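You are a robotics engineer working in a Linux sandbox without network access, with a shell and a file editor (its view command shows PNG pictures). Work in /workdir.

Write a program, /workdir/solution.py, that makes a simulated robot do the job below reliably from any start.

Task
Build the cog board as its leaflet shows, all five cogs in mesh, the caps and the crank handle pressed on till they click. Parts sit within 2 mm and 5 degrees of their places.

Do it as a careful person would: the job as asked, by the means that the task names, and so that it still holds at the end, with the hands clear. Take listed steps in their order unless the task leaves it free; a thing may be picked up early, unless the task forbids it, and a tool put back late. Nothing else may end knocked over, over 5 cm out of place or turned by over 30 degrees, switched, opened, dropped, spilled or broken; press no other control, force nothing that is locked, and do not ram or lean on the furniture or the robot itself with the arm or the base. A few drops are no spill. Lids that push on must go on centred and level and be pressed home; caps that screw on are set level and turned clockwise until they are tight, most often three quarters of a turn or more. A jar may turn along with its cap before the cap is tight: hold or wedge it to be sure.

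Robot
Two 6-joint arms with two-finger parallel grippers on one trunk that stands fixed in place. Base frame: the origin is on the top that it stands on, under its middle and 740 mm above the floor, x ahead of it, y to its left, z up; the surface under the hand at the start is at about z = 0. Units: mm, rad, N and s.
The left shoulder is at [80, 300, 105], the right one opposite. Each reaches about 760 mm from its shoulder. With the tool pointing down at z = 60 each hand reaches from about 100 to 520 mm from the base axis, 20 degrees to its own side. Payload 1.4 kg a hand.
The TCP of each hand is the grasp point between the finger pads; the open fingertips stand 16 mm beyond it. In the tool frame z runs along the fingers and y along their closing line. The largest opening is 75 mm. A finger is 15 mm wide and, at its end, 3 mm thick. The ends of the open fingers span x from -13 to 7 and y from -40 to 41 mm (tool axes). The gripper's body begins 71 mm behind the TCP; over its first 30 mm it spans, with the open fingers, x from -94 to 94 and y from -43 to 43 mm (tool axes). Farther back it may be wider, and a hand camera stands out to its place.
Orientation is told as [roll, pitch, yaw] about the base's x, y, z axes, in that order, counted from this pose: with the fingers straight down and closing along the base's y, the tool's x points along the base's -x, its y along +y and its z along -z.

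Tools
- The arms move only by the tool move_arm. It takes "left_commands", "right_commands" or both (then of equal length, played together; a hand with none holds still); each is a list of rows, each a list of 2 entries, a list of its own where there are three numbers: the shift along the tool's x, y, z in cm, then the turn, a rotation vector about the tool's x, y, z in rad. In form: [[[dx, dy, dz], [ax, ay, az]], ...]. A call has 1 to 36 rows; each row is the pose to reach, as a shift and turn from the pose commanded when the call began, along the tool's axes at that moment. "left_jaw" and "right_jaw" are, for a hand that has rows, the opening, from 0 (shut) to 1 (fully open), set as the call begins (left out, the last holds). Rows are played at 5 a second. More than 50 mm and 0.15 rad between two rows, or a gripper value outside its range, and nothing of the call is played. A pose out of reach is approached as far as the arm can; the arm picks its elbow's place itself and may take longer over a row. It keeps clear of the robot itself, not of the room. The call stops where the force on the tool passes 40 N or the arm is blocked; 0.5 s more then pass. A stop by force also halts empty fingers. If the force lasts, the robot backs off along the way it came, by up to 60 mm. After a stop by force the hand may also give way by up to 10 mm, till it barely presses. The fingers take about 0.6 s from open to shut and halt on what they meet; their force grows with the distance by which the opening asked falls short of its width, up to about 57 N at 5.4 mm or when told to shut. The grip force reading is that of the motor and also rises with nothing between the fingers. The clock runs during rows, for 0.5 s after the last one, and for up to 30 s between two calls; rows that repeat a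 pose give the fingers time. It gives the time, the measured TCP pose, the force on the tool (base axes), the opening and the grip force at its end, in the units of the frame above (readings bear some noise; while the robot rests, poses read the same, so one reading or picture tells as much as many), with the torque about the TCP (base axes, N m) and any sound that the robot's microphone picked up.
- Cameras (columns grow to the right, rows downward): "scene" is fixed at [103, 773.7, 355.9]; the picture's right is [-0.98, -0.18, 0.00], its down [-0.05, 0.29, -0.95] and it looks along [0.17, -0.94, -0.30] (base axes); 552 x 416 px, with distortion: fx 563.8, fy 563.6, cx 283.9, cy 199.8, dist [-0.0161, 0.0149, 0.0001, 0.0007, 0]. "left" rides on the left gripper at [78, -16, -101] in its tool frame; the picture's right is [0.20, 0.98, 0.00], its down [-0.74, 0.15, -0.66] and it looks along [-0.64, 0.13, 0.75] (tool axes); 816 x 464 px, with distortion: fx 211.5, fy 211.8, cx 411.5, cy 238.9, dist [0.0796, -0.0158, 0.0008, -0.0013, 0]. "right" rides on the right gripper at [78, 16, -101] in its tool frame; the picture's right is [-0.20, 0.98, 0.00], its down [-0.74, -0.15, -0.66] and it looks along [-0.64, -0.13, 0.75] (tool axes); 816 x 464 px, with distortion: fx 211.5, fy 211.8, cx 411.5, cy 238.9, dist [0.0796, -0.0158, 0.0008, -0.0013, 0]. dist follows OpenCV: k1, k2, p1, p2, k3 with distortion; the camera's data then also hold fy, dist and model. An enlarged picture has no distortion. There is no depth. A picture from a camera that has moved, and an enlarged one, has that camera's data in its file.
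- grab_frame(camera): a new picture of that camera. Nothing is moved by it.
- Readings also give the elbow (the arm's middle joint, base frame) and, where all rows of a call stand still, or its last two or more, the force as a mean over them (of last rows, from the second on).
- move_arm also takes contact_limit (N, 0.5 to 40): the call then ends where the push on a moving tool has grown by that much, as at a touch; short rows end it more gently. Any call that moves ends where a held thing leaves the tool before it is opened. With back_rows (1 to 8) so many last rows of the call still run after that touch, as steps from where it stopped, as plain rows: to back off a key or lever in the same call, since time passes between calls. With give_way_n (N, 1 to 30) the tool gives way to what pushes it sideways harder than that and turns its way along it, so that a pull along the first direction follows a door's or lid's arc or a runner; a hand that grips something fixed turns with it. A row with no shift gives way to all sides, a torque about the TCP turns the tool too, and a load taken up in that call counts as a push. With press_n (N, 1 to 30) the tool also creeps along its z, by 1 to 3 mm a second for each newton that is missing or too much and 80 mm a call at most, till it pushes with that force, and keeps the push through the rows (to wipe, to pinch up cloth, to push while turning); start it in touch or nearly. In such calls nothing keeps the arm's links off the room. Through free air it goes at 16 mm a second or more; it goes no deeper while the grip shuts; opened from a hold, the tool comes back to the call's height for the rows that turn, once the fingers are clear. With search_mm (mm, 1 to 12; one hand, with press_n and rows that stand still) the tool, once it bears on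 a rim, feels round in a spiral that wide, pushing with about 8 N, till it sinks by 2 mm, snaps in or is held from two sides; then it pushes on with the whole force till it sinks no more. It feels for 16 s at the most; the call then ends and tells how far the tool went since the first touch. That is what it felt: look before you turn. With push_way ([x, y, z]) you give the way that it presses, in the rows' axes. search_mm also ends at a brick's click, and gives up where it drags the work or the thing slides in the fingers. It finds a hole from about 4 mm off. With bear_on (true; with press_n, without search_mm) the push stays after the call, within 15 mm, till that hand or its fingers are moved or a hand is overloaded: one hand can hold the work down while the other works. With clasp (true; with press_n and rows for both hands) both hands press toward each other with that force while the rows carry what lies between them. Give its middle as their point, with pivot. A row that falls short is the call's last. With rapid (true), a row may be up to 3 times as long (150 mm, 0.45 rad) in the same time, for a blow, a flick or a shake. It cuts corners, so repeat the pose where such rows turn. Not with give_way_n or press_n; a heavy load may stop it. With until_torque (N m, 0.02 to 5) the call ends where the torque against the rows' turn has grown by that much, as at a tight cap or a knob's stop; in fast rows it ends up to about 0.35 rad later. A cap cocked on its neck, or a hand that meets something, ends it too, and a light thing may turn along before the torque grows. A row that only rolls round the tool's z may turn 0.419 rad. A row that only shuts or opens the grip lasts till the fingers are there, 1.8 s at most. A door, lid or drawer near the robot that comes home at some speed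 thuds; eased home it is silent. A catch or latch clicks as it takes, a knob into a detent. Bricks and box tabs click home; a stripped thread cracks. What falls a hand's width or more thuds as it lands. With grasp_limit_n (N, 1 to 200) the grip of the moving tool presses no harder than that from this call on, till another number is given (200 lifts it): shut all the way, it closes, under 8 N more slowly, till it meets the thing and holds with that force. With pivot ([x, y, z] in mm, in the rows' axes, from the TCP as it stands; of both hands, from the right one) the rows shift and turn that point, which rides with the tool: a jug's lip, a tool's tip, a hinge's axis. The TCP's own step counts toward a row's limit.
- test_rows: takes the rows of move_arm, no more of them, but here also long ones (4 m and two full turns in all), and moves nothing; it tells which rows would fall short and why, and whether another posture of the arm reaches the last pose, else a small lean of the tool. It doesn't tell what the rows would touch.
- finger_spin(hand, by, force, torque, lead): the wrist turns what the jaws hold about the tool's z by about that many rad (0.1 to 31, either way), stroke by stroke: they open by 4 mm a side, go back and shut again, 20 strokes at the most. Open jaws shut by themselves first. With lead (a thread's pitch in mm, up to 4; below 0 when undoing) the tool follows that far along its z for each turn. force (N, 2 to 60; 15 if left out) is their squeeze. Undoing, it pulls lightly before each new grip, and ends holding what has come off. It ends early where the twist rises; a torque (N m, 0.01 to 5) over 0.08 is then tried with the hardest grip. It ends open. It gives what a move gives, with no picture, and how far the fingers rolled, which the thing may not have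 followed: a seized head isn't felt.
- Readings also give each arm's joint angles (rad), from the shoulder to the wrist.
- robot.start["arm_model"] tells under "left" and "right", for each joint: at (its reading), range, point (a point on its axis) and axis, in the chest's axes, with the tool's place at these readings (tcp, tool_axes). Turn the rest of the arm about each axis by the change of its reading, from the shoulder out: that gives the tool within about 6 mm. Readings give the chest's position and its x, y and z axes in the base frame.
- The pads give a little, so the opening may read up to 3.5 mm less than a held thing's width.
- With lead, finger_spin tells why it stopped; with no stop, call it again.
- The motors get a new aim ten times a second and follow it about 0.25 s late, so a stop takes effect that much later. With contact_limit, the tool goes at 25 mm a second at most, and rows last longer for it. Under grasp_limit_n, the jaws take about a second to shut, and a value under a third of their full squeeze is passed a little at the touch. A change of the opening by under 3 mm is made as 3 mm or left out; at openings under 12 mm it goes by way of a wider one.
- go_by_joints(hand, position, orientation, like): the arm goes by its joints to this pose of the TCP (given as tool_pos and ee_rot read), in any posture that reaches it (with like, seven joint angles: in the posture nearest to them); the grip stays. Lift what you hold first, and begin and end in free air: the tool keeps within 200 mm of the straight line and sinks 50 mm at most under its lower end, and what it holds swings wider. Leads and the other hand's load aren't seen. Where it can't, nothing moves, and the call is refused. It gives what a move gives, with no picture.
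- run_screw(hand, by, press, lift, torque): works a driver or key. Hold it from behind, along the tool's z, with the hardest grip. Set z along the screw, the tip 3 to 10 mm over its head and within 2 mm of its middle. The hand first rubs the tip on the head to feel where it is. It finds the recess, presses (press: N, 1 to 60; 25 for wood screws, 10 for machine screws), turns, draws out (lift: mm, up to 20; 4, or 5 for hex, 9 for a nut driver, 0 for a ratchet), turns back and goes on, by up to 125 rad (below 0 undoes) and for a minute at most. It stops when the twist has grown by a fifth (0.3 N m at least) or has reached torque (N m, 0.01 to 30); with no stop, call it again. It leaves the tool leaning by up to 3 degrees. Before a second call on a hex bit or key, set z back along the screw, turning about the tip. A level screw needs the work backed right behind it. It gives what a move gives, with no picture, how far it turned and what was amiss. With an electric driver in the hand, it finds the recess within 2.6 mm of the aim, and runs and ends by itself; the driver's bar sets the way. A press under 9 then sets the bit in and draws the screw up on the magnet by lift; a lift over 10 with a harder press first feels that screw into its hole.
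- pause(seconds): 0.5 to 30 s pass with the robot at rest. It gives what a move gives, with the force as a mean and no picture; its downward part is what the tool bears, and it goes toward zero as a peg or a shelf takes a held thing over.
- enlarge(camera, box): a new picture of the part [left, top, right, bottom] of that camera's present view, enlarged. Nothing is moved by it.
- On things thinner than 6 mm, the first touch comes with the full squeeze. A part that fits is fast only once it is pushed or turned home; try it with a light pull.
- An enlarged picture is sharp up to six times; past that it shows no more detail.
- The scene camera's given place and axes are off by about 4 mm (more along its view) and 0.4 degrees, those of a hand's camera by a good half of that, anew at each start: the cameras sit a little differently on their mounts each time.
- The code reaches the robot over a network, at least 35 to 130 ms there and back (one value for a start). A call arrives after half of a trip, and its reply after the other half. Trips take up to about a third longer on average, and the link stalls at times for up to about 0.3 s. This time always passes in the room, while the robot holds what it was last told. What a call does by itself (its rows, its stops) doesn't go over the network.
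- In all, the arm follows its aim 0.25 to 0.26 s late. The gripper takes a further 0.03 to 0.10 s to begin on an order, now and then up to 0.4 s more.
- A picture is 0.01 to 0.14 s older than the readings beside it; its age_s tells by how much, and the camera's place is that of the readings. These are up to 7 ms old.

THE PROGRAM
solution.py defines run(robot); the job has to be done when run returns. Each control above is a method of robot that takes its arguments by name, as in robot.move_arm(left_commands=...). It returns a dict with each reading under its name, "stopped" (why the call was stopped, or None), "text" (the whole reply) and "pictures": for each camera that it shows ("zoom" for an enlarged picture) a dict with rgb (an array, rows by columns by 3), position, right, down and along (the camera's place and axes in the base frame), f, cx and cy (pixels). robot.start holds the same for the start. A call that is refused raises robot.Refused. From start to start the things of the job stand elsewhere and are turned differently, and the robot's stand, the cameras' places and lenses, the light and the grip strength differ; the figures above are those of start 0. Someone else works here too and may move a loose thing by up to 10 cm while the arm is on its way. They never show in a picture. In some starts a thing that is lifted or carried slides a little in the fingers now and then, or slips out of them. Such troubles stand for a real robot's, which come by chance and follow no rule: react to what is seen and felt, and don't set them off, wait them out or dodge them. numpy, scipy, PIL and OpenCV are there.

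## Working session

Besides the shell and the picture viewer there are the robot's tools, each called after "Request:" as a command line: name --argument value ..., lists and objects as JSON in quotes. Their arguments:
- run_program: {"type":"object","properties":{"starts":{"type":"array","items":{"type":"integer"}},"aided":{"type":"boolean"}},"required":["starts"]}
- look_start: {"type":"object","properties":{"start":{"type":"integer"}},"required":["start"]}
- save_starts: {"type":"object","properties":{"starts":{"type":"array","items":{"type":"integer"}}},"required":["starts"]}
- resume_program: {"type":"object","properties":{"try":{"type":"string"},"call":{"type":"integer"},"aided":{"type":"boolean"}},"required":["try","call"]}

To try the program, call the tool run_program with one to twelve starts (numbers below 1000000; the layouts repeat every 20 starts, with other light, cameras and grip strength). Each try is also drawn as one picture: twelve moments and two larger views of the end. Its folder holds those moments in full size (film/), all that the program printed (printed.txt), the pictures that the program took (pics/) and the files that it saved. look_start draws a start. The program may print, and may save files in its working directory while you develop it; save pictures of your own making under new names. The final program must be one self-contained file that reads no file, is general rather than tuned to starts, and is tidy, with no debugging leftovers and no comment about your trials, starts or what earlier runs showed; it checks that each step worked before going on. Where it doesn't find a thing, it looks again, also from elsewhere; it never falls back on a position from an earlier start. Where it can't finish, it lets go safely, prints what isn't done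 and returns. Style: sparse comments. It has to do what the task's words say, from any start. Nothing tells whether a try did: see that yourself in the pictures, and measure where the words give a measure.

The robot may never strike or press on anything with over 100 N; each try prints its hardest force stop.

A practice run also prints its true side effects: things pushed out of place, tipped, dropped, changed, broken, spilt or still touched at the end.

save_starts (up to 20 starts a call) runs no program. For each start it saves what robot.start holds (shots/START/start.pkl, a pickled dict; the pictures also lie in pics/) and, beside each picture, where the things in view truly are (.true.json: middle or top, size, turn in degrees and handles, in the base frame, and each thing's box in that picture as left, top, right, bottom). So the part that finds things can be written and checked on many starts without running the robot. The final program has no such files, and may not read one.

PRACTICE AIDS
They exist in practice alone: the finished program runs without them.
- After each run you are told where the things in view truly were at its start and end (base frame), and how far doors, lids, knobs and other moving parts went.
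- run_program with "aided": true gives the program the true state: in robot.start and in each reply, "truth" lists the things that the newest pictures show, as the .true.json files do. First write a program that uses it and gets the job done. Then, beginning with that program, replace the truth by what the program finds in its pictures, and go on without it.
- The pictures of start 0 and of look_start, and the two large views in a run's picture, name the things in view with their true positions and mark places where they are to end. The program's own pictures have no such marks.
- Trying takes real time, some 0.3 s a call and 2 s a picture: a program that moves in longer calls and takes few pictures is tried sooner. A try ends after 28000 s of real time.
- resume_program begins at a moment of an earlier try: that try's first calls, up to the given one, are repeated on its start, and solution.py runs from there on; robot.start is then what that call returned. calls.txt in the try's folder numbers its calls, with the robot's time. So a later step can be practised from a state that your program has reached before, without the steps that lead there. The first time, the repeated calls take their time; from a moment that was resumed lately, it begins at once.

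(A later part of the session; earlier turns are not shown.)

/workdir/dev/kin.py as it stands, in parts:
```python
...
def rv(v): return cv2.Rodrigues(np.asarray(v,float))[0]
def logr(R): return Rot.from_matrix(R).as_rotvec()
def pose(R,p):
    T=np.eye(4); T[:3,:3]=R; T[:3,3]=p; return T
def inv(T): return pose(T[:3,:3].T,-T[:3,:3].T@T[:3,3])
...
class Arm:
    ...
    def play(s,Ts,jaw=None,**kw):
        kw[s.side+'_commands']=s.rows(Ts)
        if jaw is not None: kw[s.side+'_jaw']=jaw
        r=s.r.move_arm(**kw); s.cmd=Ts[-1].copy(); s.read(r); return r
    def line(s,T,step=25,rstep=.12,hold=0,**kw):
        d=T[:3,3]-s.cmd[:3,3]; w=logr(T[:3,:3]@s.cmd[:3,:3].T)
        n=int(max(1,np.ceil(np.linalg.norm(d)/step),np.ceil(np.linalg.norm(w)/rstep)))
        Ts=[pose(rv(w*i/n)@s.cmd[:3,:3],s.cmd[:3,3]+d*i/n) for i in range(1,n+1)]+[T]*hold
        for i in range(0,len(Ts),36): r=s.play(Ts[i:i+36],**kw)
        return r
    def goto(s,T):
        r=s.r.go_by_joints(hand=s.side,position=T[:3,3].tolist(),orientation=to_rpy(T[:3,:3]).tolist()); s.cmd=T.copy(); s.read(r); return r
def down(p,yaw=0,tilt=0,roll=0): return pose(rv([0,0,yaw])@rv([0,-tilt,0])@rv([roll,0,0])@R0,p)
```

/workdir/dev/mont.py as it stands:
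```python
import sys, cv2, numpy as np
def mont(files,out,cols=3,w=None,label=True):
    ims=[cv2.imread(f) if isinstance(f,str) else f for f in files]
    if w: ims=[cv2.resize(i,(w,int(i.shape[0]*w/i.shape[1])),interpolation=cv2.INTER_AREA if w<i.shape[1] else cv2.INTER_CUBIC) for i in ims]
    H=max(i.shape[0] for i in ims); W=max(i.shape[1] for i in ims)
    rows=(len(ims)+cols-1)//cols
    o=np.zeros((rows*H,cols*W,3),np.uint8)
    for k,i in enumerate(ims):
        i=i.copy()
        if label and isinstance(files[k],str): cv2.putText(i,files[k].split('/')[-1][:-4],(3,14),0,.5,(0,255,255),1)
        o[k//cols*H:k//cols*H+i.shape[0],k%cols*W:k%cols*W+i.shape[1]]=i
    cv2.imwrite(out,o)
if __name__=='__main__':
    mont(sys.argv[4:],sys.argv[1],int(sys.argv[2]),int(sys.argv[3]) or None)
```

```bash
cd /workdir; cat > dev/e2.py <<'E'
def proj(p,X):
    d=np.asarray(X,float)-p['position']; z=d@p['along']
    x=np.array([d@p['right']/z,d@p['down']/z]); r2=x@x; k=p.get('dist',[0,0])
    return x*(1+k[0]*r2+k[1]*r2*r2)*p['f']+[p['cx'],p['cy']]
def run(robot):
    np.set_printoptions(precision=3,suppress=True,linewidth=200)
    log=[]
    def shot(a,pts=(),zs=4):
        r=robot.grab_frame(camera=a.side); p=r['pictures'][a.side]
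        log.append(dict(side=a.side,T=a.T,q=a.q,cmd=a.cmd,w=a.w,pic=p,zoom=[]))
        for X in pts:
            u=proj(p,X); w,h=408/zs,232/zs
            u=np.clip(u,[w,h],[816-w,464-h])
            r=robot.enlarge(camera=a.side,box=[int(u[0]-w),int(u[1]-h),int(u[0]+w),int(u[1]+h)]); log[-1]['zoom'].append(r['pictures']['zoom'])
    def scene(X,zs=6):
        p=robot.start['pictures']['scene']; u=proj(p,X); w,h=276/zs,208/zs
        u=np.clip(u,[w,h],[552-w,416-h])
        r=robot.enlarge(camera='scene',box=[int(u[0]-w),int(u[1]-h),int(u[0]+w),int(u[1]+h)]); log.append(dict(side='scene',pic=r['pictures']['zoom']))
    L=Arm(robot,'left'); R=Arm(robot,'right')
    scene([275,150,17]); scene([310,237,13]); scene([290,-60,30]); scene([290,-200,30]); scene([398,295,170],2.2)
    L.goto(down([275,150,100],-.6)); shot(L,[[275,150,17]],2.5)
    L.line(down([275,150,55],-.6)); shot(L,[[275,150,17]],2.5)
    scene([275,150,100],2.5)
    L.line(down([275,150,100],-.6)); L.line(down([310,237,100],-.3)); shot(L)
    L.line(down([310,237,50],-.3)); shot(L,[[310,237,13]],5)
    L.line(down([310,237,120],-.3)); L.line(down([300,400,120],.3))
    for p,yaw in (([280,-30,110],.6),([310,-80,110],.0),([280,-130,110],.6),([310,-180,110],-.4),([280,-235,100],.3),([280,-130,90],1.5)):
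        R.line(down(p,yaw)); shot(R,[[p[0],p[1],40]],4)
    R.line(down([345,-390,100],0)); shot(R,[[345,-390,17]],3)
    R.line(down([420,-475,100],0)); shot(R,[[428,-475,27]],4)
    R.line(down([255,-380,100],0)); shot(R,[[255,-380,17]],4)
    for jaw in (.6,.3,.24,0):
        R.play([R.cmd]*3,jaw=jaw); shot(R,[R.T[:3,3]],3 )
    pickle.dump(log,open('log.pkl','wb'))
E
cat dev/kin.py dev/e2.py > solution.py
```

```text
(no output)
```

Request:
run_program --starts '[0]'

```text
start 0: the program ran to its end; ended at 39 s after 59 calls; force stops 0; side effects: none; picture: runs/005_start0/film.png
truly, at the start (base frame, mm): cog board middle [290.0, -130.0, 29.0], turned -90.0 degrees; red cog middle [275.0, 150.0, 17.0], turned 142.0 degrees; yellow cog middle [255.0, -380.0, 17.0], turned -154.0 degrees; blue cog middle [405.0, 145.0, 17.0], turned 68.0 degrees; green cog middle [99.0, -438.0, 13.0], turned -166.0 degrees; orange cog middle [345.0, -390.0, 17.0], turned -6.0 degrees; white peg cap middle [250.0, 237.0, 13.0], turned -90.0 degrees; white peg cap middle [310.0, 237.0, 13.0], turned -90.0 degrees; white peg cap middle [370.0, 237.0, 13.0], turned -90.0 degrees; white peg cap middle [345.0, -480.0, 13.0], turned -90.0 degrees; white peg cap middle [428.0, -385.0, 13.0], turned -90.0 degrees; purple crank handle middle [428.0, -475.0, 27.0], turned -90.0 degrees; big cog tray middle [340.0, 175.0, 6.0], turned -90.0 degrees; small cog tray middle [340.0, -430.0, 6.0], turned -90.0 degrees; cog board leaflet middle [598.0, -23.0, 133.0], turned -90.0 degrees
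truly, at the end (base frame, mm): cog board middle [290.0, -130.0, 29.0], turned -90.0 degrees; red cog middle [275.0, 150.0, 17.0], turned 142.0 degrees; yellow cog middle [255.0, -380.0, 17.0], turned -154.0 degrees; blue cog middle [405.0, 145.0, 17.0], turned 68.0 degrees; orange cog middle [345.0, -390.0, 17.0], turned -6.0 degrees; white peg cap middle [250.0, 237.0, 13.0], turned -90.0 degrees; white peg cap middle [310.0, 237.0, 13.0], turned -90.0 degrees; white peg cap middle [370.0, 237.0, 13.0], turned -90.0 degrees; white peg cap middle [345.0, -480.0, 13.0], turned -90.0 degrees; purple crank handle middle [428.0, -475.0, 27.0], turned -90.0 degrees; small cog tray middle [340.0, -430.0, 6.0], turned -90.0 degrees; big cog tray middle [340.0, 175.0, 6.0], turned -90.0 degrees
```

```bash
cd /workdir; ls runs/005_start0/pics/*.png | xargs -n1 basename | tr '\n' ' '
```

```text
000_left.png 000_right.png 000_scene.png 001_zoom.png 002_zoom.png 003_zoom.png 004_zoom.png 005_zoom.png 007_left.png 008_zoom.png 010_left.png 011_zoom.png 012_zoom.png 016_left.png 018_left.png 019_zoom.png 024_right.png 025_zoom.png 027_right.png 028_zoom.png 030_right.png 031_zoom.png 034_right.png 035_zoom.png 037_right.png 038_zoom.png 040_right.png 041_zoom.png 044_right.png 045_zoom.png 047_right.png 048_zoom.png 050_right.png 051_zoom.png 054_right.png 055_zoom.png 057_right.png 058_zoom.png 060_right.png 061_zoom.png 063_right.png 064_zoom.png 
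```

```bash
cd /workdir; P=runs/005_start0/pics; python3 dev/mont.py dev/m.png 3 0 $P/00[1-5]_zoom.png $P/012_zoom.png;  python3 dev/mont.py dev/m2.png 2 0 $P/010_left.png $P/011_zoom.png $P/018_left.png $P/019_zoom.png $P/030_right.png $P/031_zoom.png $P/057_right.png $P/058_zoom.png
```

```text
(no output)
```

View /workdir/dev/m.png

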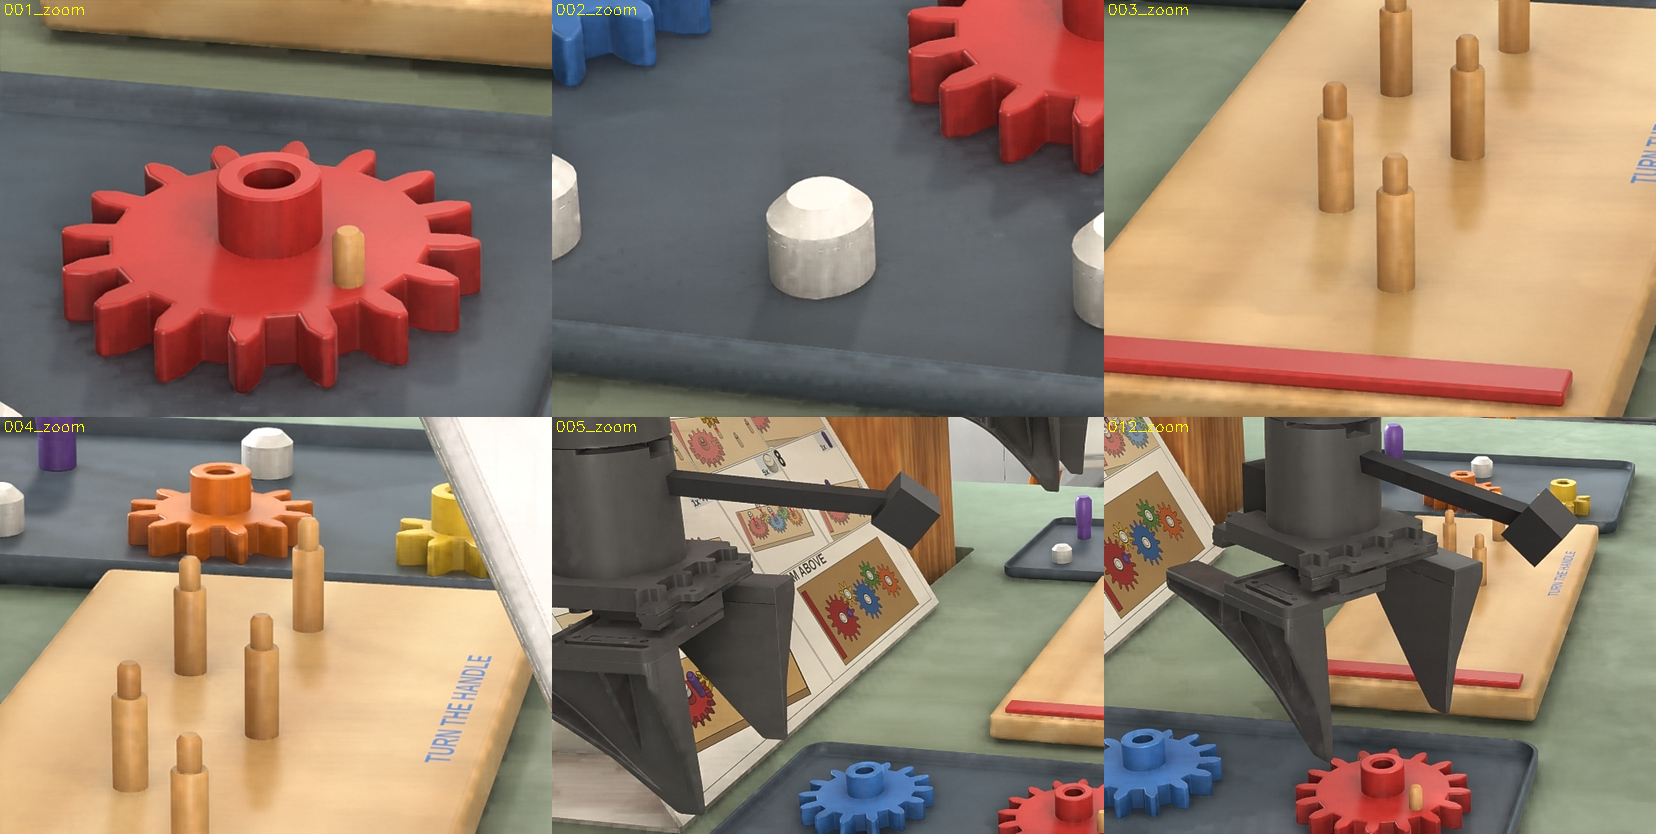

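View /workdir/dev/m2.png

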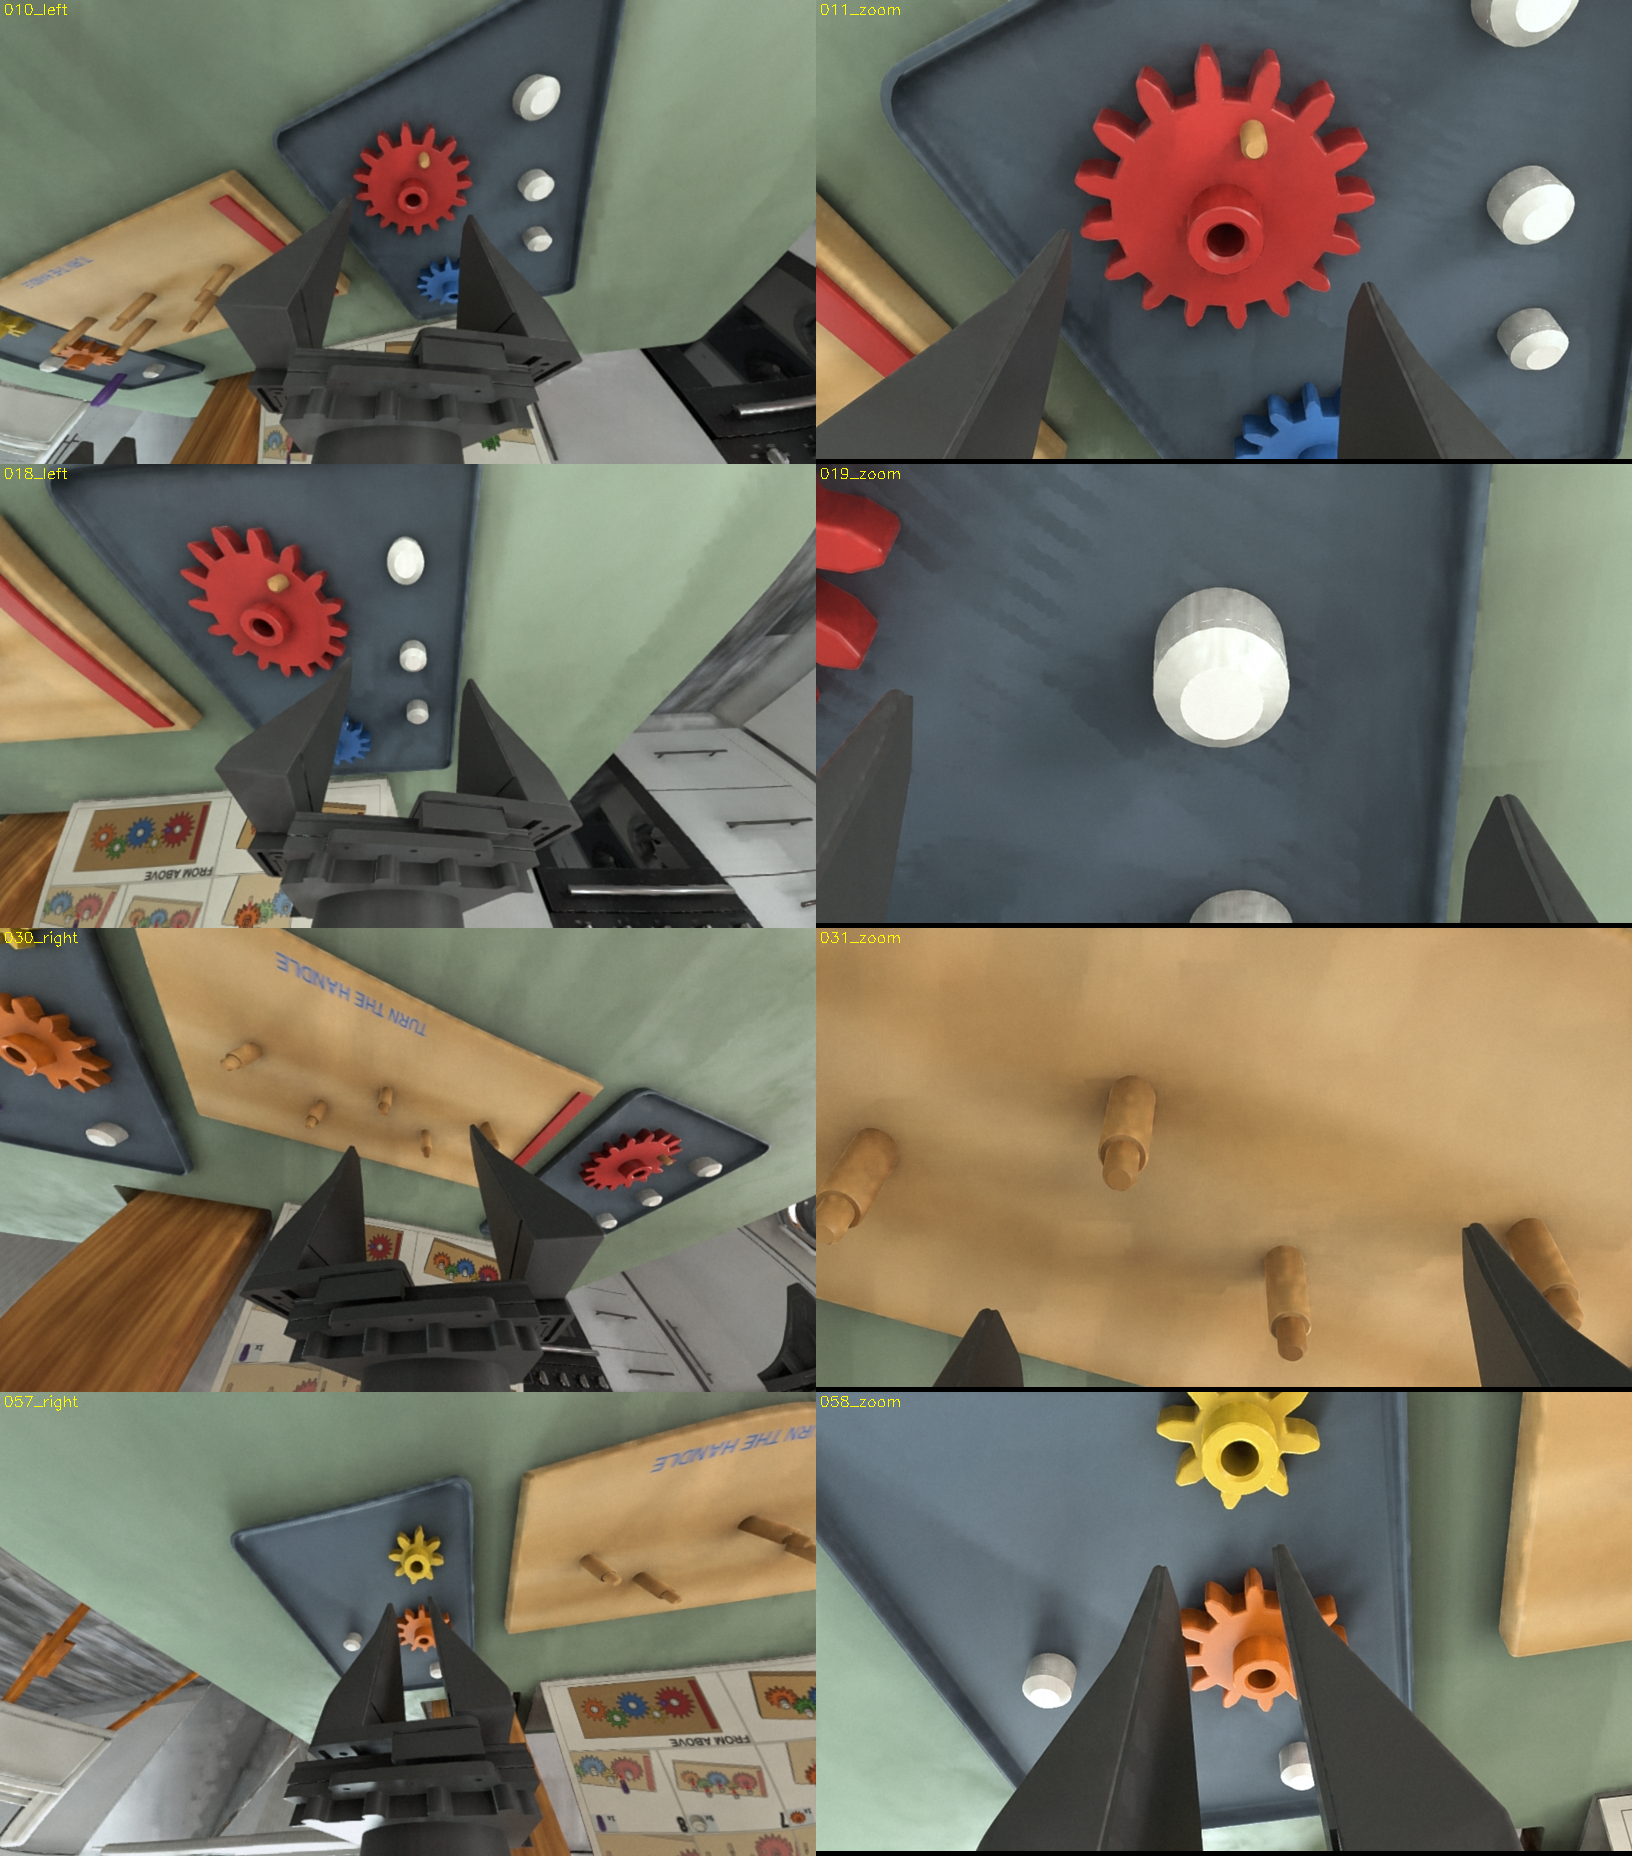

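```bash
cd /workdir; cat > dev/vis0.py <<'E'
import numpy as np, cv2, pickle
from kin import *
class View:
    def __init__(s,p):
        s.f=p['f']; s.c=np.array([p['cx'],p['cy']]); rgb=p['rgb']
        s.T=pose(Rot.from_matrix(np.c_[p['right'],p['down'],p['along']]).as_matrix(),p['position'])
        s.h,s.w=rgb.shape[:2]; s.valid=np.ones((s.h,s.w),np.uint8)
        if 'dist' in p:
            K=np.array([[s.f,0,s.c[0]],[0,p['fy'],s.c[1]],[0,0,1]]); N=K.copy(); N[1,1]=s.f
            mx,my=cv2.initUndistortRectifyMap(K,np.array(p['dist']),None,N,(s.w,s.h),cv2.CV_32FC1)
            rgb=cv2.remap(rgb,mx,my,cv2.INTER_CUBIC)
            yy,xx=np.mgrid[:s.h,:s.w]
            s.valid=((mx>1)&(mx<s.w-2)&(my>1)&(my<s.h-2)&(np.hypot(xx-s.c[0],yy-s.c[1])<1.85*s.f)).astype(np.uint8)
        s.rgb=rgb; s.img=cv2.GaussianBlur(rgb.astype(np.float32),(0,0),.7)
    def px(s,X): return X[...,:2]/np.maximum(X[...,2:],1e-3)*s.f+s.c
def xf(T,X): return X@T[:3,:3].T+T[:3,3]
def ring(r,z,c=(0,0),n=48):
    a=np.arange(n)*2*np.pi/n; return np.c_[c[0]+r*np.cos(a),c[1]+r*np.sin(a),np.full(n,z)]
def lathe(prof,c=(0,0),n=48): return np.array([ring(r,z,c,n) for r,z in prof])
class Mesh:
    def __init__(s,lofts):
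        V=[];Q=[];E=[];N=[];P=[];caps=[];part=[];nv=nf=0
        for k,L in enumerate(lofts):
            m,n,_=L.shape; idx=nv+np.arange(m*n).reshape(m,n); nx=np.roll(idx,-1,1)
            q=np.stack([idx[:-1],nx[:-1],nx[1:],idx[1:]],-1).reshape(-1,4)
            V.append(L.reshape(-1,3)); W=V[-1][q-nv]
            N+= [np.cross(W[:,2]-W[:,0],W[:,3]-W[:,1]),[[0,0,-1],[0,0,1]]]; P+=[W.mean(1),[L[0,0],L[-1,0]]]
            f=nf+np.arange((m-1)*n).reshape(m-1,n); nf+=(m-1)*n
            g=np.vstack([np.full(n,nf),f,np.full(n,nf+1)]); nf+=2
            e=np.vstack([np.stack([idx,nx,g[1:],g[:-1]],-1).reshape(-1,4),np.stack([idx[:-1],idx[1:],np.roll(f,1,1),f],-1).reshape(-1,4)])
            E.append(e); part.append(np.full(len(e),k)); Q.append(q); caps+=[idx[0],idx[-1]]; nv+=m*n
        s.V=np.vstack(V); s.Q=np.vstack(Q); s.E=np.vstack(E); s.N=np.vstack(N); s.N/=np.linalg.norm(s.N,axis=1)[:,None]+1e-12; s.P=np.vstack(P); s.caps=caps; s.part=np.concatenate(part)
    def mask(s,v,T,out=None):
        out=np.zeros((v.h,v.w),np.uint8) if out is None else out
        X=xf(T,s.V); U=np.round(np.clip(v.px(X),-2e4,2e4)*16).astype(np.int32); ok=X[:,2]>8
        for q in s.Q[ok[s.Q].all(1)]: cv2.fillConvexPoly(out,U[q],1,8,4)
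        for q in s.caps:
            if ok[q].sum()>2: cv2.fillPoly(out,[U[q[ok[q]]]],1,8,4)
        return out
    def outline(s,v,T,gap=3.,outer=True):
        C=inv(T)[:3,3]; front=((C-s.P)*s.N).sum(1)>0
        e=np.flatnonzero(front[s.E[:,2]]!=front[s.E[:,3]]); E=s.E[e]
        X=xf(T,s.V); ok=(X[E[:,0],2]>10)&(X[E[:,1],2]>10); e=e[ok];E=E[ok]
        A,B=v.px(X[E[:,0]]),v.px(X[E[:,1]]); ln=np.minimum(np.linalg.norm(B-A,axis=1),300)
        cum=np.r_[0,np.cumsum(ln)]; t=np.arange(gap/2,cum[-1],gap); i=np.searchsorted(cum,t)-1; fr=(t-cum[i])/ln[i]
        d=(B-A)[i]; d/=np.linalg.norm(d,axis=1)[:,None]
        n=np.c_[-d[:,1],d[:,0]]*np.where(front[E[i,2]],1,-1)[:,None]
        e=e[i]; u=v.px(xf(T,s.pts(e,fr)))
        ok=(u>4).all(1)&(u<[v.w-5,v.h-5]).all(1); e,fr,u,n=e[ok],fr[ok],u[ok],n[ok]
        if outer:
            m=s.mask(v,T); ok=(at(m,u+2*n)==0)&(at(m,u+4*n)==0); e,fr,u,n=e[ok],fr[ok],u[ok],n[ok]
        return e,fr,u,n
    def pts(s,e,fr): return s.V[s.E[e,0]]*(1-fr[:,None])+s.V[s.E[e,1]]*fr[:,None]
def at(m,u):
    return m[np.clip(np.round(u[...,1]).astype(int),0,m.shape[0]-1),np.clip(np.round(u[...,0]).astype(int),0,m.shape[1]-1)]
def profile(img,u,n,t):
    g=(u[:,None]+n[:,None]*t[None,:,None]).astype(np.float32)
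    return cv2.remap(img,g[...,0],g[...,1],cv2.INTER_LINEAR,borderMode=cv2.BORDER_REPLICATE)
def search(v,u,n,R,member=None):
    t=np.arange(-R-3,R+3.01,.5); c=profile(v.img,u,n,t)
    g=np.linalg.norm(c[:,7:-5]-c[:,5:-7],axis=2); tt=t[6:-6]; sc=g.copy()
    if member is not None:
        m=profile(member,u,n,t); sc=np.minimum(g,25)*(np.clip(m[:,1:-11]-m[:,11:-1],0,1))+g*.02*(m[:,1:-11]-m[:,11:-1]>.4)
    pk=np.zeros_like(g,bool); pk[:,1:-1]=(g[:,1:-1]>=g[:,:-2])&(g[:,1:-1]>g[:,2:])
    sc=sc*pk*np.exp(-.7*(tt/R)**2); k=np.clip(sc.argmax(1),1,len(tt)-2); i=np.arange(len(u))
    a,b,c=g[i,k-1],g[i,k],g[i,k+1]
    d=tt[k]+.25*np.clip((a-c)/np.minimum(a-2*b+c,-1e-6),-1,1)
    return d,(sc[i,k]>2.5)&(at(v.valid,u+n*(d[:,None]+3))>0)&(at(v.valid,u)>0)
def member(v,name):
    h,s,val=cv2.split(cv2.cvtColor(v.img/255,cv2.COLOR_RGB2HSV))
    H,dh,s0,s1,v0={'wood':(33,16,.3,.8,.25),'red':(358,14,.5,1,.15),'yellow':(50,10,.55,1,.2),'blue':(213,14,.5,1,.2),'green':(110,25,.45,1,.12),'orange':(22,9,.68,1,.2),'cap':(0,200,-1,.2,.48),'handle':(275,22,.35,1,.1)}[name]
    return ((np.abs((h-H+180)%360-180)<dh)&(s>s0)&(s<=s1)&(val>v0)).astype(np.float32)
def step(T,x):
    return pose(rv(x[3:6])@T[:3,:3],T[:3,3]+x[:3])
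def rrect(a,b,r,z,c=(0,0),k=8):
    P=[]
    for i,(sx,sy) in enumerate([(1,1),(-1,1),(-1,-1),(1,-1)]):
        t=np.pi/2*(i+np.arange(4)/3); arc=np.c_[sx*(a-r)+r*np.cos(t),sy*(b-r)+r*np.sin(t)]; P.append(arc)
    out=[]
    for i in range(4):
        out+=list(P[i]); A,B=P[i][-1],P[(i+1)%4][0]; out+=[A+(B-A)*j/k for j in range(1,k)]
    out=np.array(out)+c; return np.c_[out,np.full(len(out),z)]
def slab(a,b,z0,z1,r,c=(0,0),r0=None):
    r0=r if r0 is None else r0
    return np.array([rrect(a-r0*(1-np.sin(t)),b-r0*(1-np.sin(t)),max(r*np.sin(t),.01),z0+r0*(1-np.cos(t)),c) for t in (0,.785,1.57)]+[rrect(a-r*(1-np.sin(t)),b-r*(1-np.sin(t)),max(r*np.sin(t),.01),z1-r*(1-np.cos(t)),c) for t in (1.57,.785,0)])
def draw(v,items,k=2):
    im=cv2.resize(v.rgb,None,fx=k,fy=k,interpolation=cv2.INTER_CUBIC)
    for u,col in items:
        for p in u: cv2.circle(im,tuple(np.round(((p+.5)*k-.5)*16).astype(int)),12,col,-1,cv2.LINE_AA,4)
    return im[...,::-1].copy()
E
cat > dev/g1.py <<'E'
from vis0 import *
from mont import mont
np.set_printoptions(precision=2,suppress=True,linewidth=200)
log=pickle.load(open('../runs/005_start0/log.pkl','rb'))
def fit(views,mesh,T,name,Rs):
    for R in Rs:
        D=[]
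        for v in views:
            e,fr,u,n=mesh.outline(v,T); d,ok=search(v,u,n,R,member(v,name)); D.append((v,mesh.pts(e,fr)[ok],(u+n*d[:,None])[ok],n[ok]))
        res=lambda T:np.concatenate([((v.px(xf(T,X))-u)*n).sum(1) for v,X,u,n in D])
        for it in range(6):
            r=res(T); Jm=np.array([(res(step(T,1e-4*x))-r)/1e-4 for x in np.eye(6)]).T
            w=1/(1+(r/(R/4))**2); H=Jm.T@(Jm*w[:,None])+np.diag([1e-2]*3+[100]*3)
            T=step(T,-np.linalg.solve(H,Jm.T@(w*r)))
    return T,res(T),D
if __name__=='__main__':
  board=Mesh([slab(75,165,0,18,2)])
  B=pose(np.eye(3),[290,-130,0]); ims=[];out=[]
  for i,l in enumerate(log):
    if l['side']=='scene': continue
    v=View(l['pic']); T=inv(v.T)@B
    T,r,D=fit([v],board,T,'wood',[25,25,15,10,5,3,2])
    Tc=B@inv(T); E=inv(v.T)@Tc
    Ttool=Tc@inv(v.T)@l['T']
    print(i,l['side'],l['T'][:3,3],len(r),'%.2f'%np.median(np.abs(r)),'cam',Tc[:3,3]-v.T[:3,3],'tcp',Ttool[:3,3]-l['T'][:3,3],'rot base',np.degrees(logr(Tc[:3,:3]@v.T[:3,:3].T)),'tool',np.degrees(logr(l['T'][:3,:3].T@Ttool[:3,:3])))
    l['Tb']=T
    ims.append(draw(v,[(board.outline(v,T)[2],(255,0,255)),(D[0][2],(0,0,255))],1))
  mont([ims[k] for k in (0,5,7,9)],'m.png',2)
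  pickle.dump(log,open('log5.pkl','wb'))
E
cd dev; time python3 g1.py
```

```text
5 left [271.9 150.  100.4] 179 0.10 cam [-2.19 -1.62 -1.73] tcp [-0.35  0.81 -1.13] rot base [ 1.14 -0.95  0.35] tool [-1.47 -0.14 -0.38]
6 left [271.7 150.1  62.1] 171 0.08 cam [-2.48 -0.75 -1.7 ] tcp [-0.6   1.59 -1.03] rot base [ 1.09 -0.98  0.38] tool [-1.45 -0.2  -0.38]
8 left [311.4 234.2  97.4] 150 0.08 cam [ 4.57  4.5  -5.15] tcp [ 4.8   3.8  -4.92] rot base [-0.19 -0.15 -0.27] tool [ 0.14 -0.2   0.27]
9 left [305.5 235.3  57.7] 139 0.10 cam [-23.92 -13.63   7.1 ] tcp [-18.49  -0.58  11.59] rot base [ 4.36 -3.23  4.12] tool [-5.07 -1.85 -4.16]
10 right [279.3 -30.2 110.2] 207 0.07 cam [-49.98  36.6  -86.74] tcp [-16.88  38.65 -48.74] rot base [  2.09 -22.94  -0.58] tool [ 11.41 -20.02   0.14]
11 right [309.6 -77.8 105. ] 332 0.09 cam [-7.45  5.78 -6.54] tcp [-3.16  7.78 -3.47] rot base [ 1.62 -2.54 -0.61] tool [-1.57 -2.57  0.59]
12 right [ 280.5 -128.9  109.1] 237 0.10 cam [12.43 13.98  8.04] tcp [ 6.92 15.34  4.67] rot base [ 1.53  3.41 -1.14] tool [-3.15  2.04  1.08]
13 right [ 310.2 -180.2  108.3] 239 0.09 cam [-5.66  3.67 -4.68] tcp [-0.79  4.83 -1.9 ] rot base [ 1.04 -3.05 -0.55] tool [-2.08 -2.46  0.55]
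14 right [ 277.8 -233.3   99.7] 284 0.09 cam [-6.24 -3.88 -6.33] tcp [-1.08  0.93 -1.78] rot base [ 3.34 -2.92 -0.7 ] tool [-2.46 -3.7   0.65]
15 right [ 274.7 -133.    90.7] 199 0.06 cam [-10.49  22.28  -6.28] tcp [-4.95 24.9  -2.87] rot base [ 1.81 -2.31 -1.18] tool [ 2.11 -2.05  1.16]
16 right [ 343.4 -392.2  100.2] 137 0.07 cam [-2.18 -5.81 -6.02] tcp [ 2.   -5.34 -2.59] rot base [ 0.46 -2.49 -0.22] tool [-0.41 -2.5   0.26]
17 right [ 420.1 -475.5  101.7] 0 nan cam [-0.  0. -0.] tcp [-0.  0. -0.] rot base [0. 0. 0.] tool [-0.  0. -0.]
18 right [ 254.9 -382.5  100.6] 214 0.11 cam [-7.35 -2.57 -7.92] tcp [-1.46 -4.65 -2.7 ] rot base [-0.4  -3.63 -1.  ] tool [ 0.41 -3.63  1.01]
19 right [ 254.2 -380.6   99.5] 222 0.08 cam [-6.7  -2.64 -7.24] tcp [-1.12 -4.58 -2.36] rot base [-0.33 -3.42 -0.99] tool [ 0.33 -3.42  0.99]
20 right [ 254.1 -380.5   99.5] 222 0.09 cam [-7.   -2.35 -7.59] tcp [-1.22 -4.26 -2.57] rot base [-0.34 -3.53 -0.96] tool [ 0.34 -3.53  0.96]
21 right [ 254.  -380.4   99.5] 223 0.09 cam [-6.72 -2.39 -6.81] tcp [-1.19 -4.43 -1.98] rot base [-0.38 -3.4  -1.  ] tool [ 0.37 -3.4   1.01]
22 right [ 254.  -380.3   99.4] 221 0.08 cam [-6.87 -2.32 -7.29] tcp [-1.16 -4.33 -2.32] rot base [-0.36 -3.49 -0.99] tool [ 0.35 -3.49  1.  ]
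numpy/_core/fromnumeric.py:3860: RuntimeWarning: Mean of empty slice.
  return _methods._mean(a, axis=axis, dtype=dtype,
numpy/_core/_methods.py:144: RuntimeWarning: invalid value encountered in scalar divide
  ret = ret.dtype.type(ret / rcount)

real	0m2.243s
user	0m2.138s
sys	0m0.320s
```

View /workdir/dev/m.png

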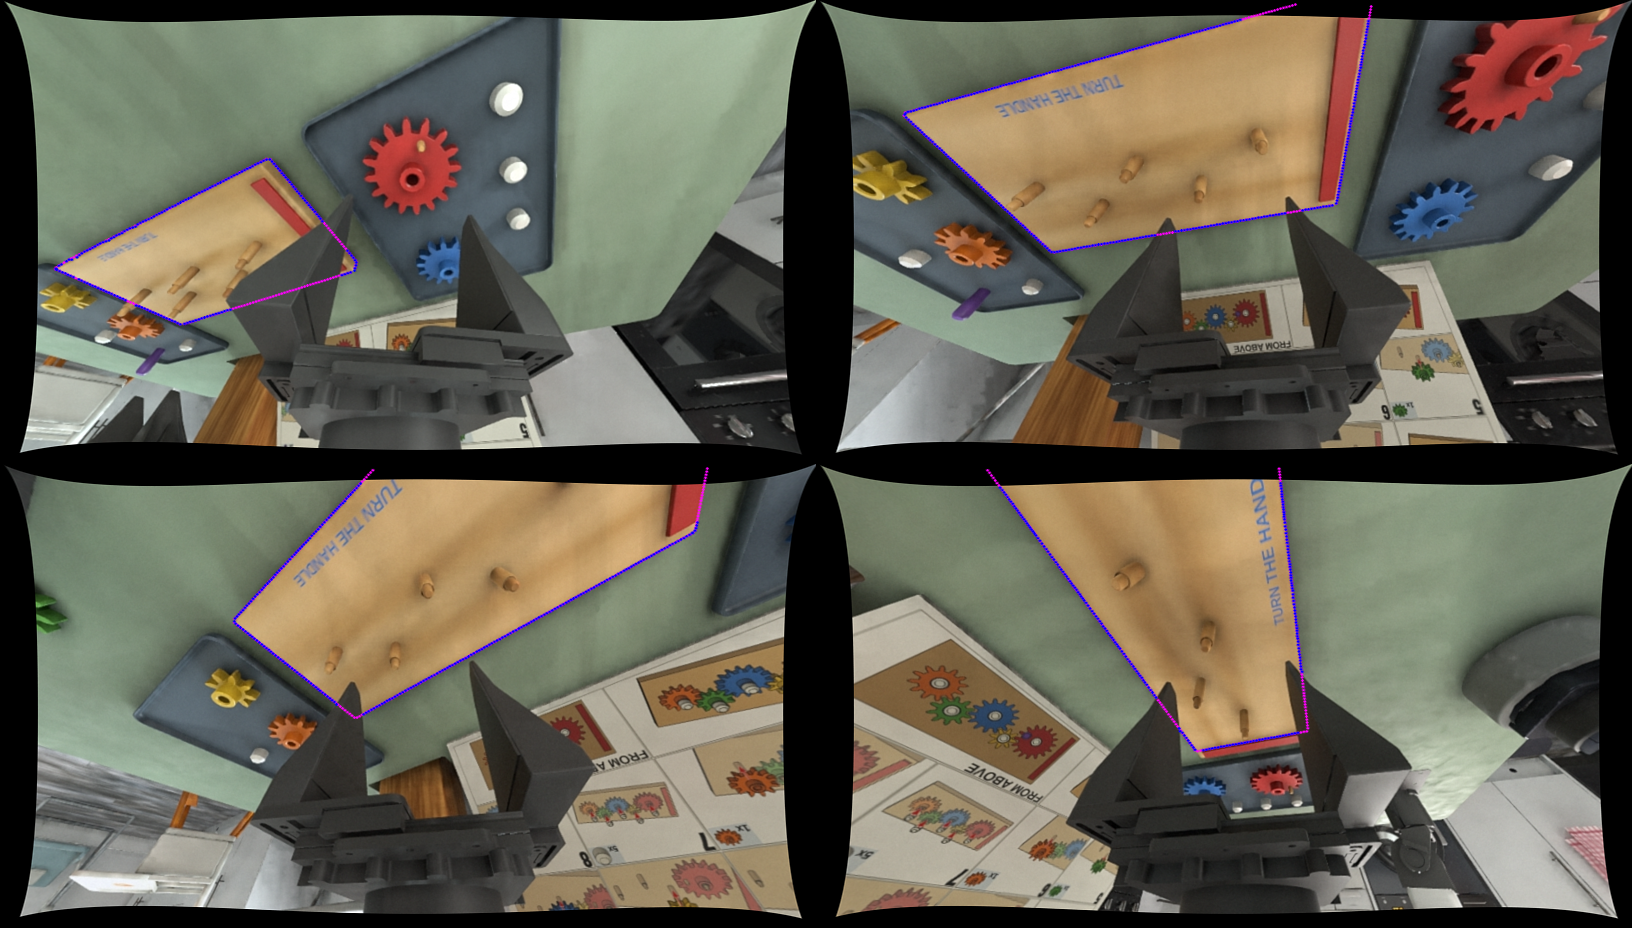

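```bash
cd /workdir/dev; cat > g2.py <<'E'
from vis0 import *
from mont import mont
from scipy.optimize import least_squares
np.set_printoptions(precision=2,suppress=True,linewidth=200)
log=pickle.load(open('log5.pkl','rb'))
l=log[11]; v=View(l['pic']); Tc=inv(l['Tb'])
def back(u,z):
    d=Tc[:3,:3]@np.r_[(np.array(u)-v.c)/v.f,1]; return Tc[:3,3]+d*(z-Tc[2,3])/d[2]
pg=[back((u-816,w),57)[:2] for u,w in [(1262,148),(1200,199),(1124,177),(1090,221),(1016,204)]]
print(np.array(pg)); print([back((u-816,w),20) for u,w in [(1319,200),(1334,199),(1341,20),(1363,20)]])
names='h r r0 a b sy sb sa sh rs zs rt ch'.split()
p0=np.r_[18,2,2,75,165,151,7,67,1.5,5,47,3.25,1,np.ravel(pg)]
def build(p):
    h,r,r0,a,b,sy,sb,sa,sh,rs,zs,rt,ch=p[:13]
    return [Mesh([slab(a,b,0,h,r,r0=r0)]),Mesh([slab(sa,sb,h,h+sh,.4,(0,sy))]),
      Mesh([lathe([(rs,h),(rs,zs-.8),(rs-.8,zs)],c,24) for c in p[13:].reshape(5,2)]+[lathe([(rt,zs),(rt,58-ch),(rt-ch,58)],c,24) for c in p[13:].reshape(5,2)])]
B=pose(np.eye(3),[290,-130,0])
G=[]
E=log[11]['Tb']@inv(B)@v.T
for i in (10,11,12,13,14,15,18):
    l=log[i]; vs=[View(l['pic'])]+([View(z) for z in l['zoom']] if i<18 else [])
    G.append([vs,l['Tb'] if i in (11,13,14,18) else E@inv(vs[0].T)@B])
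for i in (5,6): G.append([[View(log[i]['pic'])],log[i]['Tb']])
vs=[View(log[i]['pic']) for i in (0,2,3,4)]; G.append([vs,inv(vs[0].T)@B])
mem={id(v):(member(v,'wood'),member(v,'red')) for vs,T in G for v in vs}
p=p0.copy()
for R,free in ((14,0),(10,0),(6,0),(4,0),(3,1),(3,1),(2,1),(2,1),(2,1),(1.5,1),(1.5,1)):
    M=build(p); D=[]
    for g,(vs,T) in enumerate(G):
        for v in vs:
            w,r=mem[id(v)]; Rv=R*(1 if v.f<300 else 2)
            for k,m in enumerate(M):
                if k==2 and R>4: continue
                e,fr,u,n=m.outline(v,T)
                if not len(u): continue
                d,ok=search(v,u,n,Rv,[np.maximum(w,r),r,None][k]); u=u+n*d[:,None]
                ok&=(profile(v.img,u,n,np.array([-3,3.])).max(2).min(1)>70)|(k==0)
                D.append((g,v,k,e[ok],fr[ok],u[ok],n[ok]))
    def res(M,Ts,only=None): return np.concatenate([((v.px(xf(Ts[g],M[k].pts(e,fr)))-u)*n).sum(1) for g,v,k,e,fr,u,n in D])
    for it in range(3):
        Ts=[T for _,T in G]; r=res(M,Ts); Jm=[]
        for g in range(len(G)):
            for x in np.eye(6): Jm.append((res(M,[step(T,1e-4*x) if j==g else T for j,T in enumerate(Ts)])-r)/1e-4)
        for x in np.eye(len(p)): Jm.append((res(build(p+1e-3*x),Ts)-r)/1e-3 if free else 0*r)
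        Jm=np.array(Jm).T; w=1/(1+(r/(R/4))**2); pr=np.r_[([1e-2]*3+[100]*3)*len(G),np.full(len(p),.05)]; pr[6*len(G)+4]=1e8
        x=-np.linalg.solve(Jm.T@(Jm*w[:,None])+np.diag(pr),Jm.T@(w*r))
        for g in range(len(G)): G[g][1]=step(G[g][1],x[6*g:6*g+6])
        p=p+x[6*len(G):]; M=build(p)
    print(R,np.median(np.abs(r)).round(3),p)
print(dict(zip(names,p.round(2).tolist()))); P=p[13:].reshape(5,2); print(P,np.linalg.norm(np.diff(P,axis=0),axis=1))
ims=[]
for g,(vs,T) in enumerate(G):
    Tc=B@inv(T); v=vs[0]; print(g,'cam',Tc[:3,3]-v.T[:3,3],np.degrees(logr(Tc[:3,:3]@v.T[:3,:3].T)))
    for v in vs: ims.append(draw(v,[(m.outline(v,T)[2],(0,0,255)) for m in M],1))
mont([ims[k] for k in (3,7,-3,-2)],'m.png',2)
pickle.dump((p,[T for _,T in G]),open('g2.pkl','wb'))
E
time python3 g2.py
```

```text
[[ -11.47   89.95]
 [  17.46   39.31]
 [ -11.04   -8.58]
 [  19.01  -55.82]
 [  -7.39 -100.77]]
[array([ 63.99, 145.72,  20.  ]), array([ 65.89, 160.38,  20.  ]), array([-62.95, 146.94,  20.  ]), array([-60.42, 160.01,  20.  ])]
14 0.37 [  18.      2.      2.     75.    165.    151.      7.     67.      1.5     5.     47.      3.25    1.    -11.47   89.95   17.46   39.31  -11.04   -8.58   19.01  -55.82   -7.39 -100.77]
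10 0.343 [  18.      2.      2.     75.    165.    151.      7.     67.      1.5     5.     47.      3.25    1.    -11.47   89.95   17.46   39.31  -11.04   -8.58   19.01  -55.82   -7.39 -100.77]
6 0.297 [  18.      2.      2.     75.    165.    151.      7.     67.      1.5     5.     47.      3.25    1.    -11.47   89.95   17.46   39.31  -11.04   -8.58   19.01  -55.82   -7.39 -100.77]
4 0.5 [  18.      2.      2.     75.    165.    151.      7.     67.      1.5     5.     47.      3.25    1.    -11.47   89.95   17.46   39.31  -11.04   -8.58   19.01  -55.82   -7.39 -100.77]
3 0.329 [  18.26    2.62    3.14   75.02  165.    151.7     7.89   66.11    2.27    4.93   46.95    3.23    1.04  -11.2    89.82   17.67   39.16  -10.79   -8.63   19.15  -55.74   -6.82 -100.84]
3 0.358 [  18.63    2.09    3.65   75.01  165.    151.99    7.89   65.76    3.32    4.84   47.73    3.13    0.34  -10.9    89.98   18.03   39.22  -10.5    -8.51   19.39  -55.68   -6.29 -101.02]
2 0.285 [  18.5     1.77    3.21   74.98  165.    152.12    7.86   65.77    3.4     4.77   47.65    3.08    0.27  -10.87   89.98   18.17   39.22  -10.38   -8.46   19.5   -55.77   -6.02 -101.17]
2 0.277 [  18.53    1.81    3.34   74.98  165.    152.11    7.84   65.73    3.41    4.72   47.87    3.06    0.33  -10.85   89.93   18.27   39.14  -10.31   -8.47   19.55  -55.84   -5.94 -101.27]
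2 0.275 [  18.64    1.9     3.64   75.    165.    152.09    7.82   65.66    3.43    4.67   47.87    3.01    0.28  -10.85   89.93   18.47   39.05  -10.24   -8.54   19.55  -55.86   -5.94 -101.32]
1.5 0.244 [  18.61    1.87    3.57   75.01  165.    152.11    7.81   65.68    3.45    4.65   47.92    2.99    0.29  -10.91   89.95   18.5    39.03  -10.23   -8.54   19.56  -55.83   -5.97 -101.34]
1.5 0.24 [  18.67    1.89    3.73   75.02  165.    152.11    7.79   65.63    3.46    4.63   48.02    2.97    0.26  -10.9    90.02   18.56   39.02  -10.2    -8.59   19.62  -55.88   -5.96 -101.35]
{'h': 18.67, 'r': 1.89, 'r0': 3.73, 'a': 75.02, 'b': 165.0, 'sy': 152.11, 'sb': 7.79, 'sa': 65.63, 'sh': 3.46, 'rs': 4.63, 'zs': 48.02, 'rt': 2.97, 'ch': 0.26}
[[ -10.9    90.02]
 [  18.56   39.02]
 [ -10.2    -8.59]
 [  19.62  -55.88]
 [  -5.96 -101.35]] [58.89 55.62 55.91 52.17]
0 cam [ 2.31 -6.25  2.29] [3.86 1.4  0.72]
1 cam [-7.06  4.48 -5.74] [ 1.78 -2.44 -0.68]
2 cam [-8.18  9.08 -6.64] [ 1.15 -2.48 -1.02]
3 cam [-3.46  3.3  -3.5 ] [ 1.15 -2.48 -0.76]
4 cam [-5.87  5.56 -5.37] [ 0.45 -2.87 -0.89]
5 cam [ -0.   -44.64  -4.25] [6.3  0.39 1.75]
6 cam [-6.42 -2.29 -6.29] [-0.43 -3.37 -0.99]
7 cam [-2.44 -2.03 -0.41] [ 1.22 -0.98  0.38]
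8 cam [-2.98 -1.36 -1.22] [ 1.12 -1.16  0.4 ]
9 cam [ 1.32 -1.37  0.81] [-0.02  0.15 -0.11]
real	0m7.890s
user	0m10.947s
sys	0m0.323s
```

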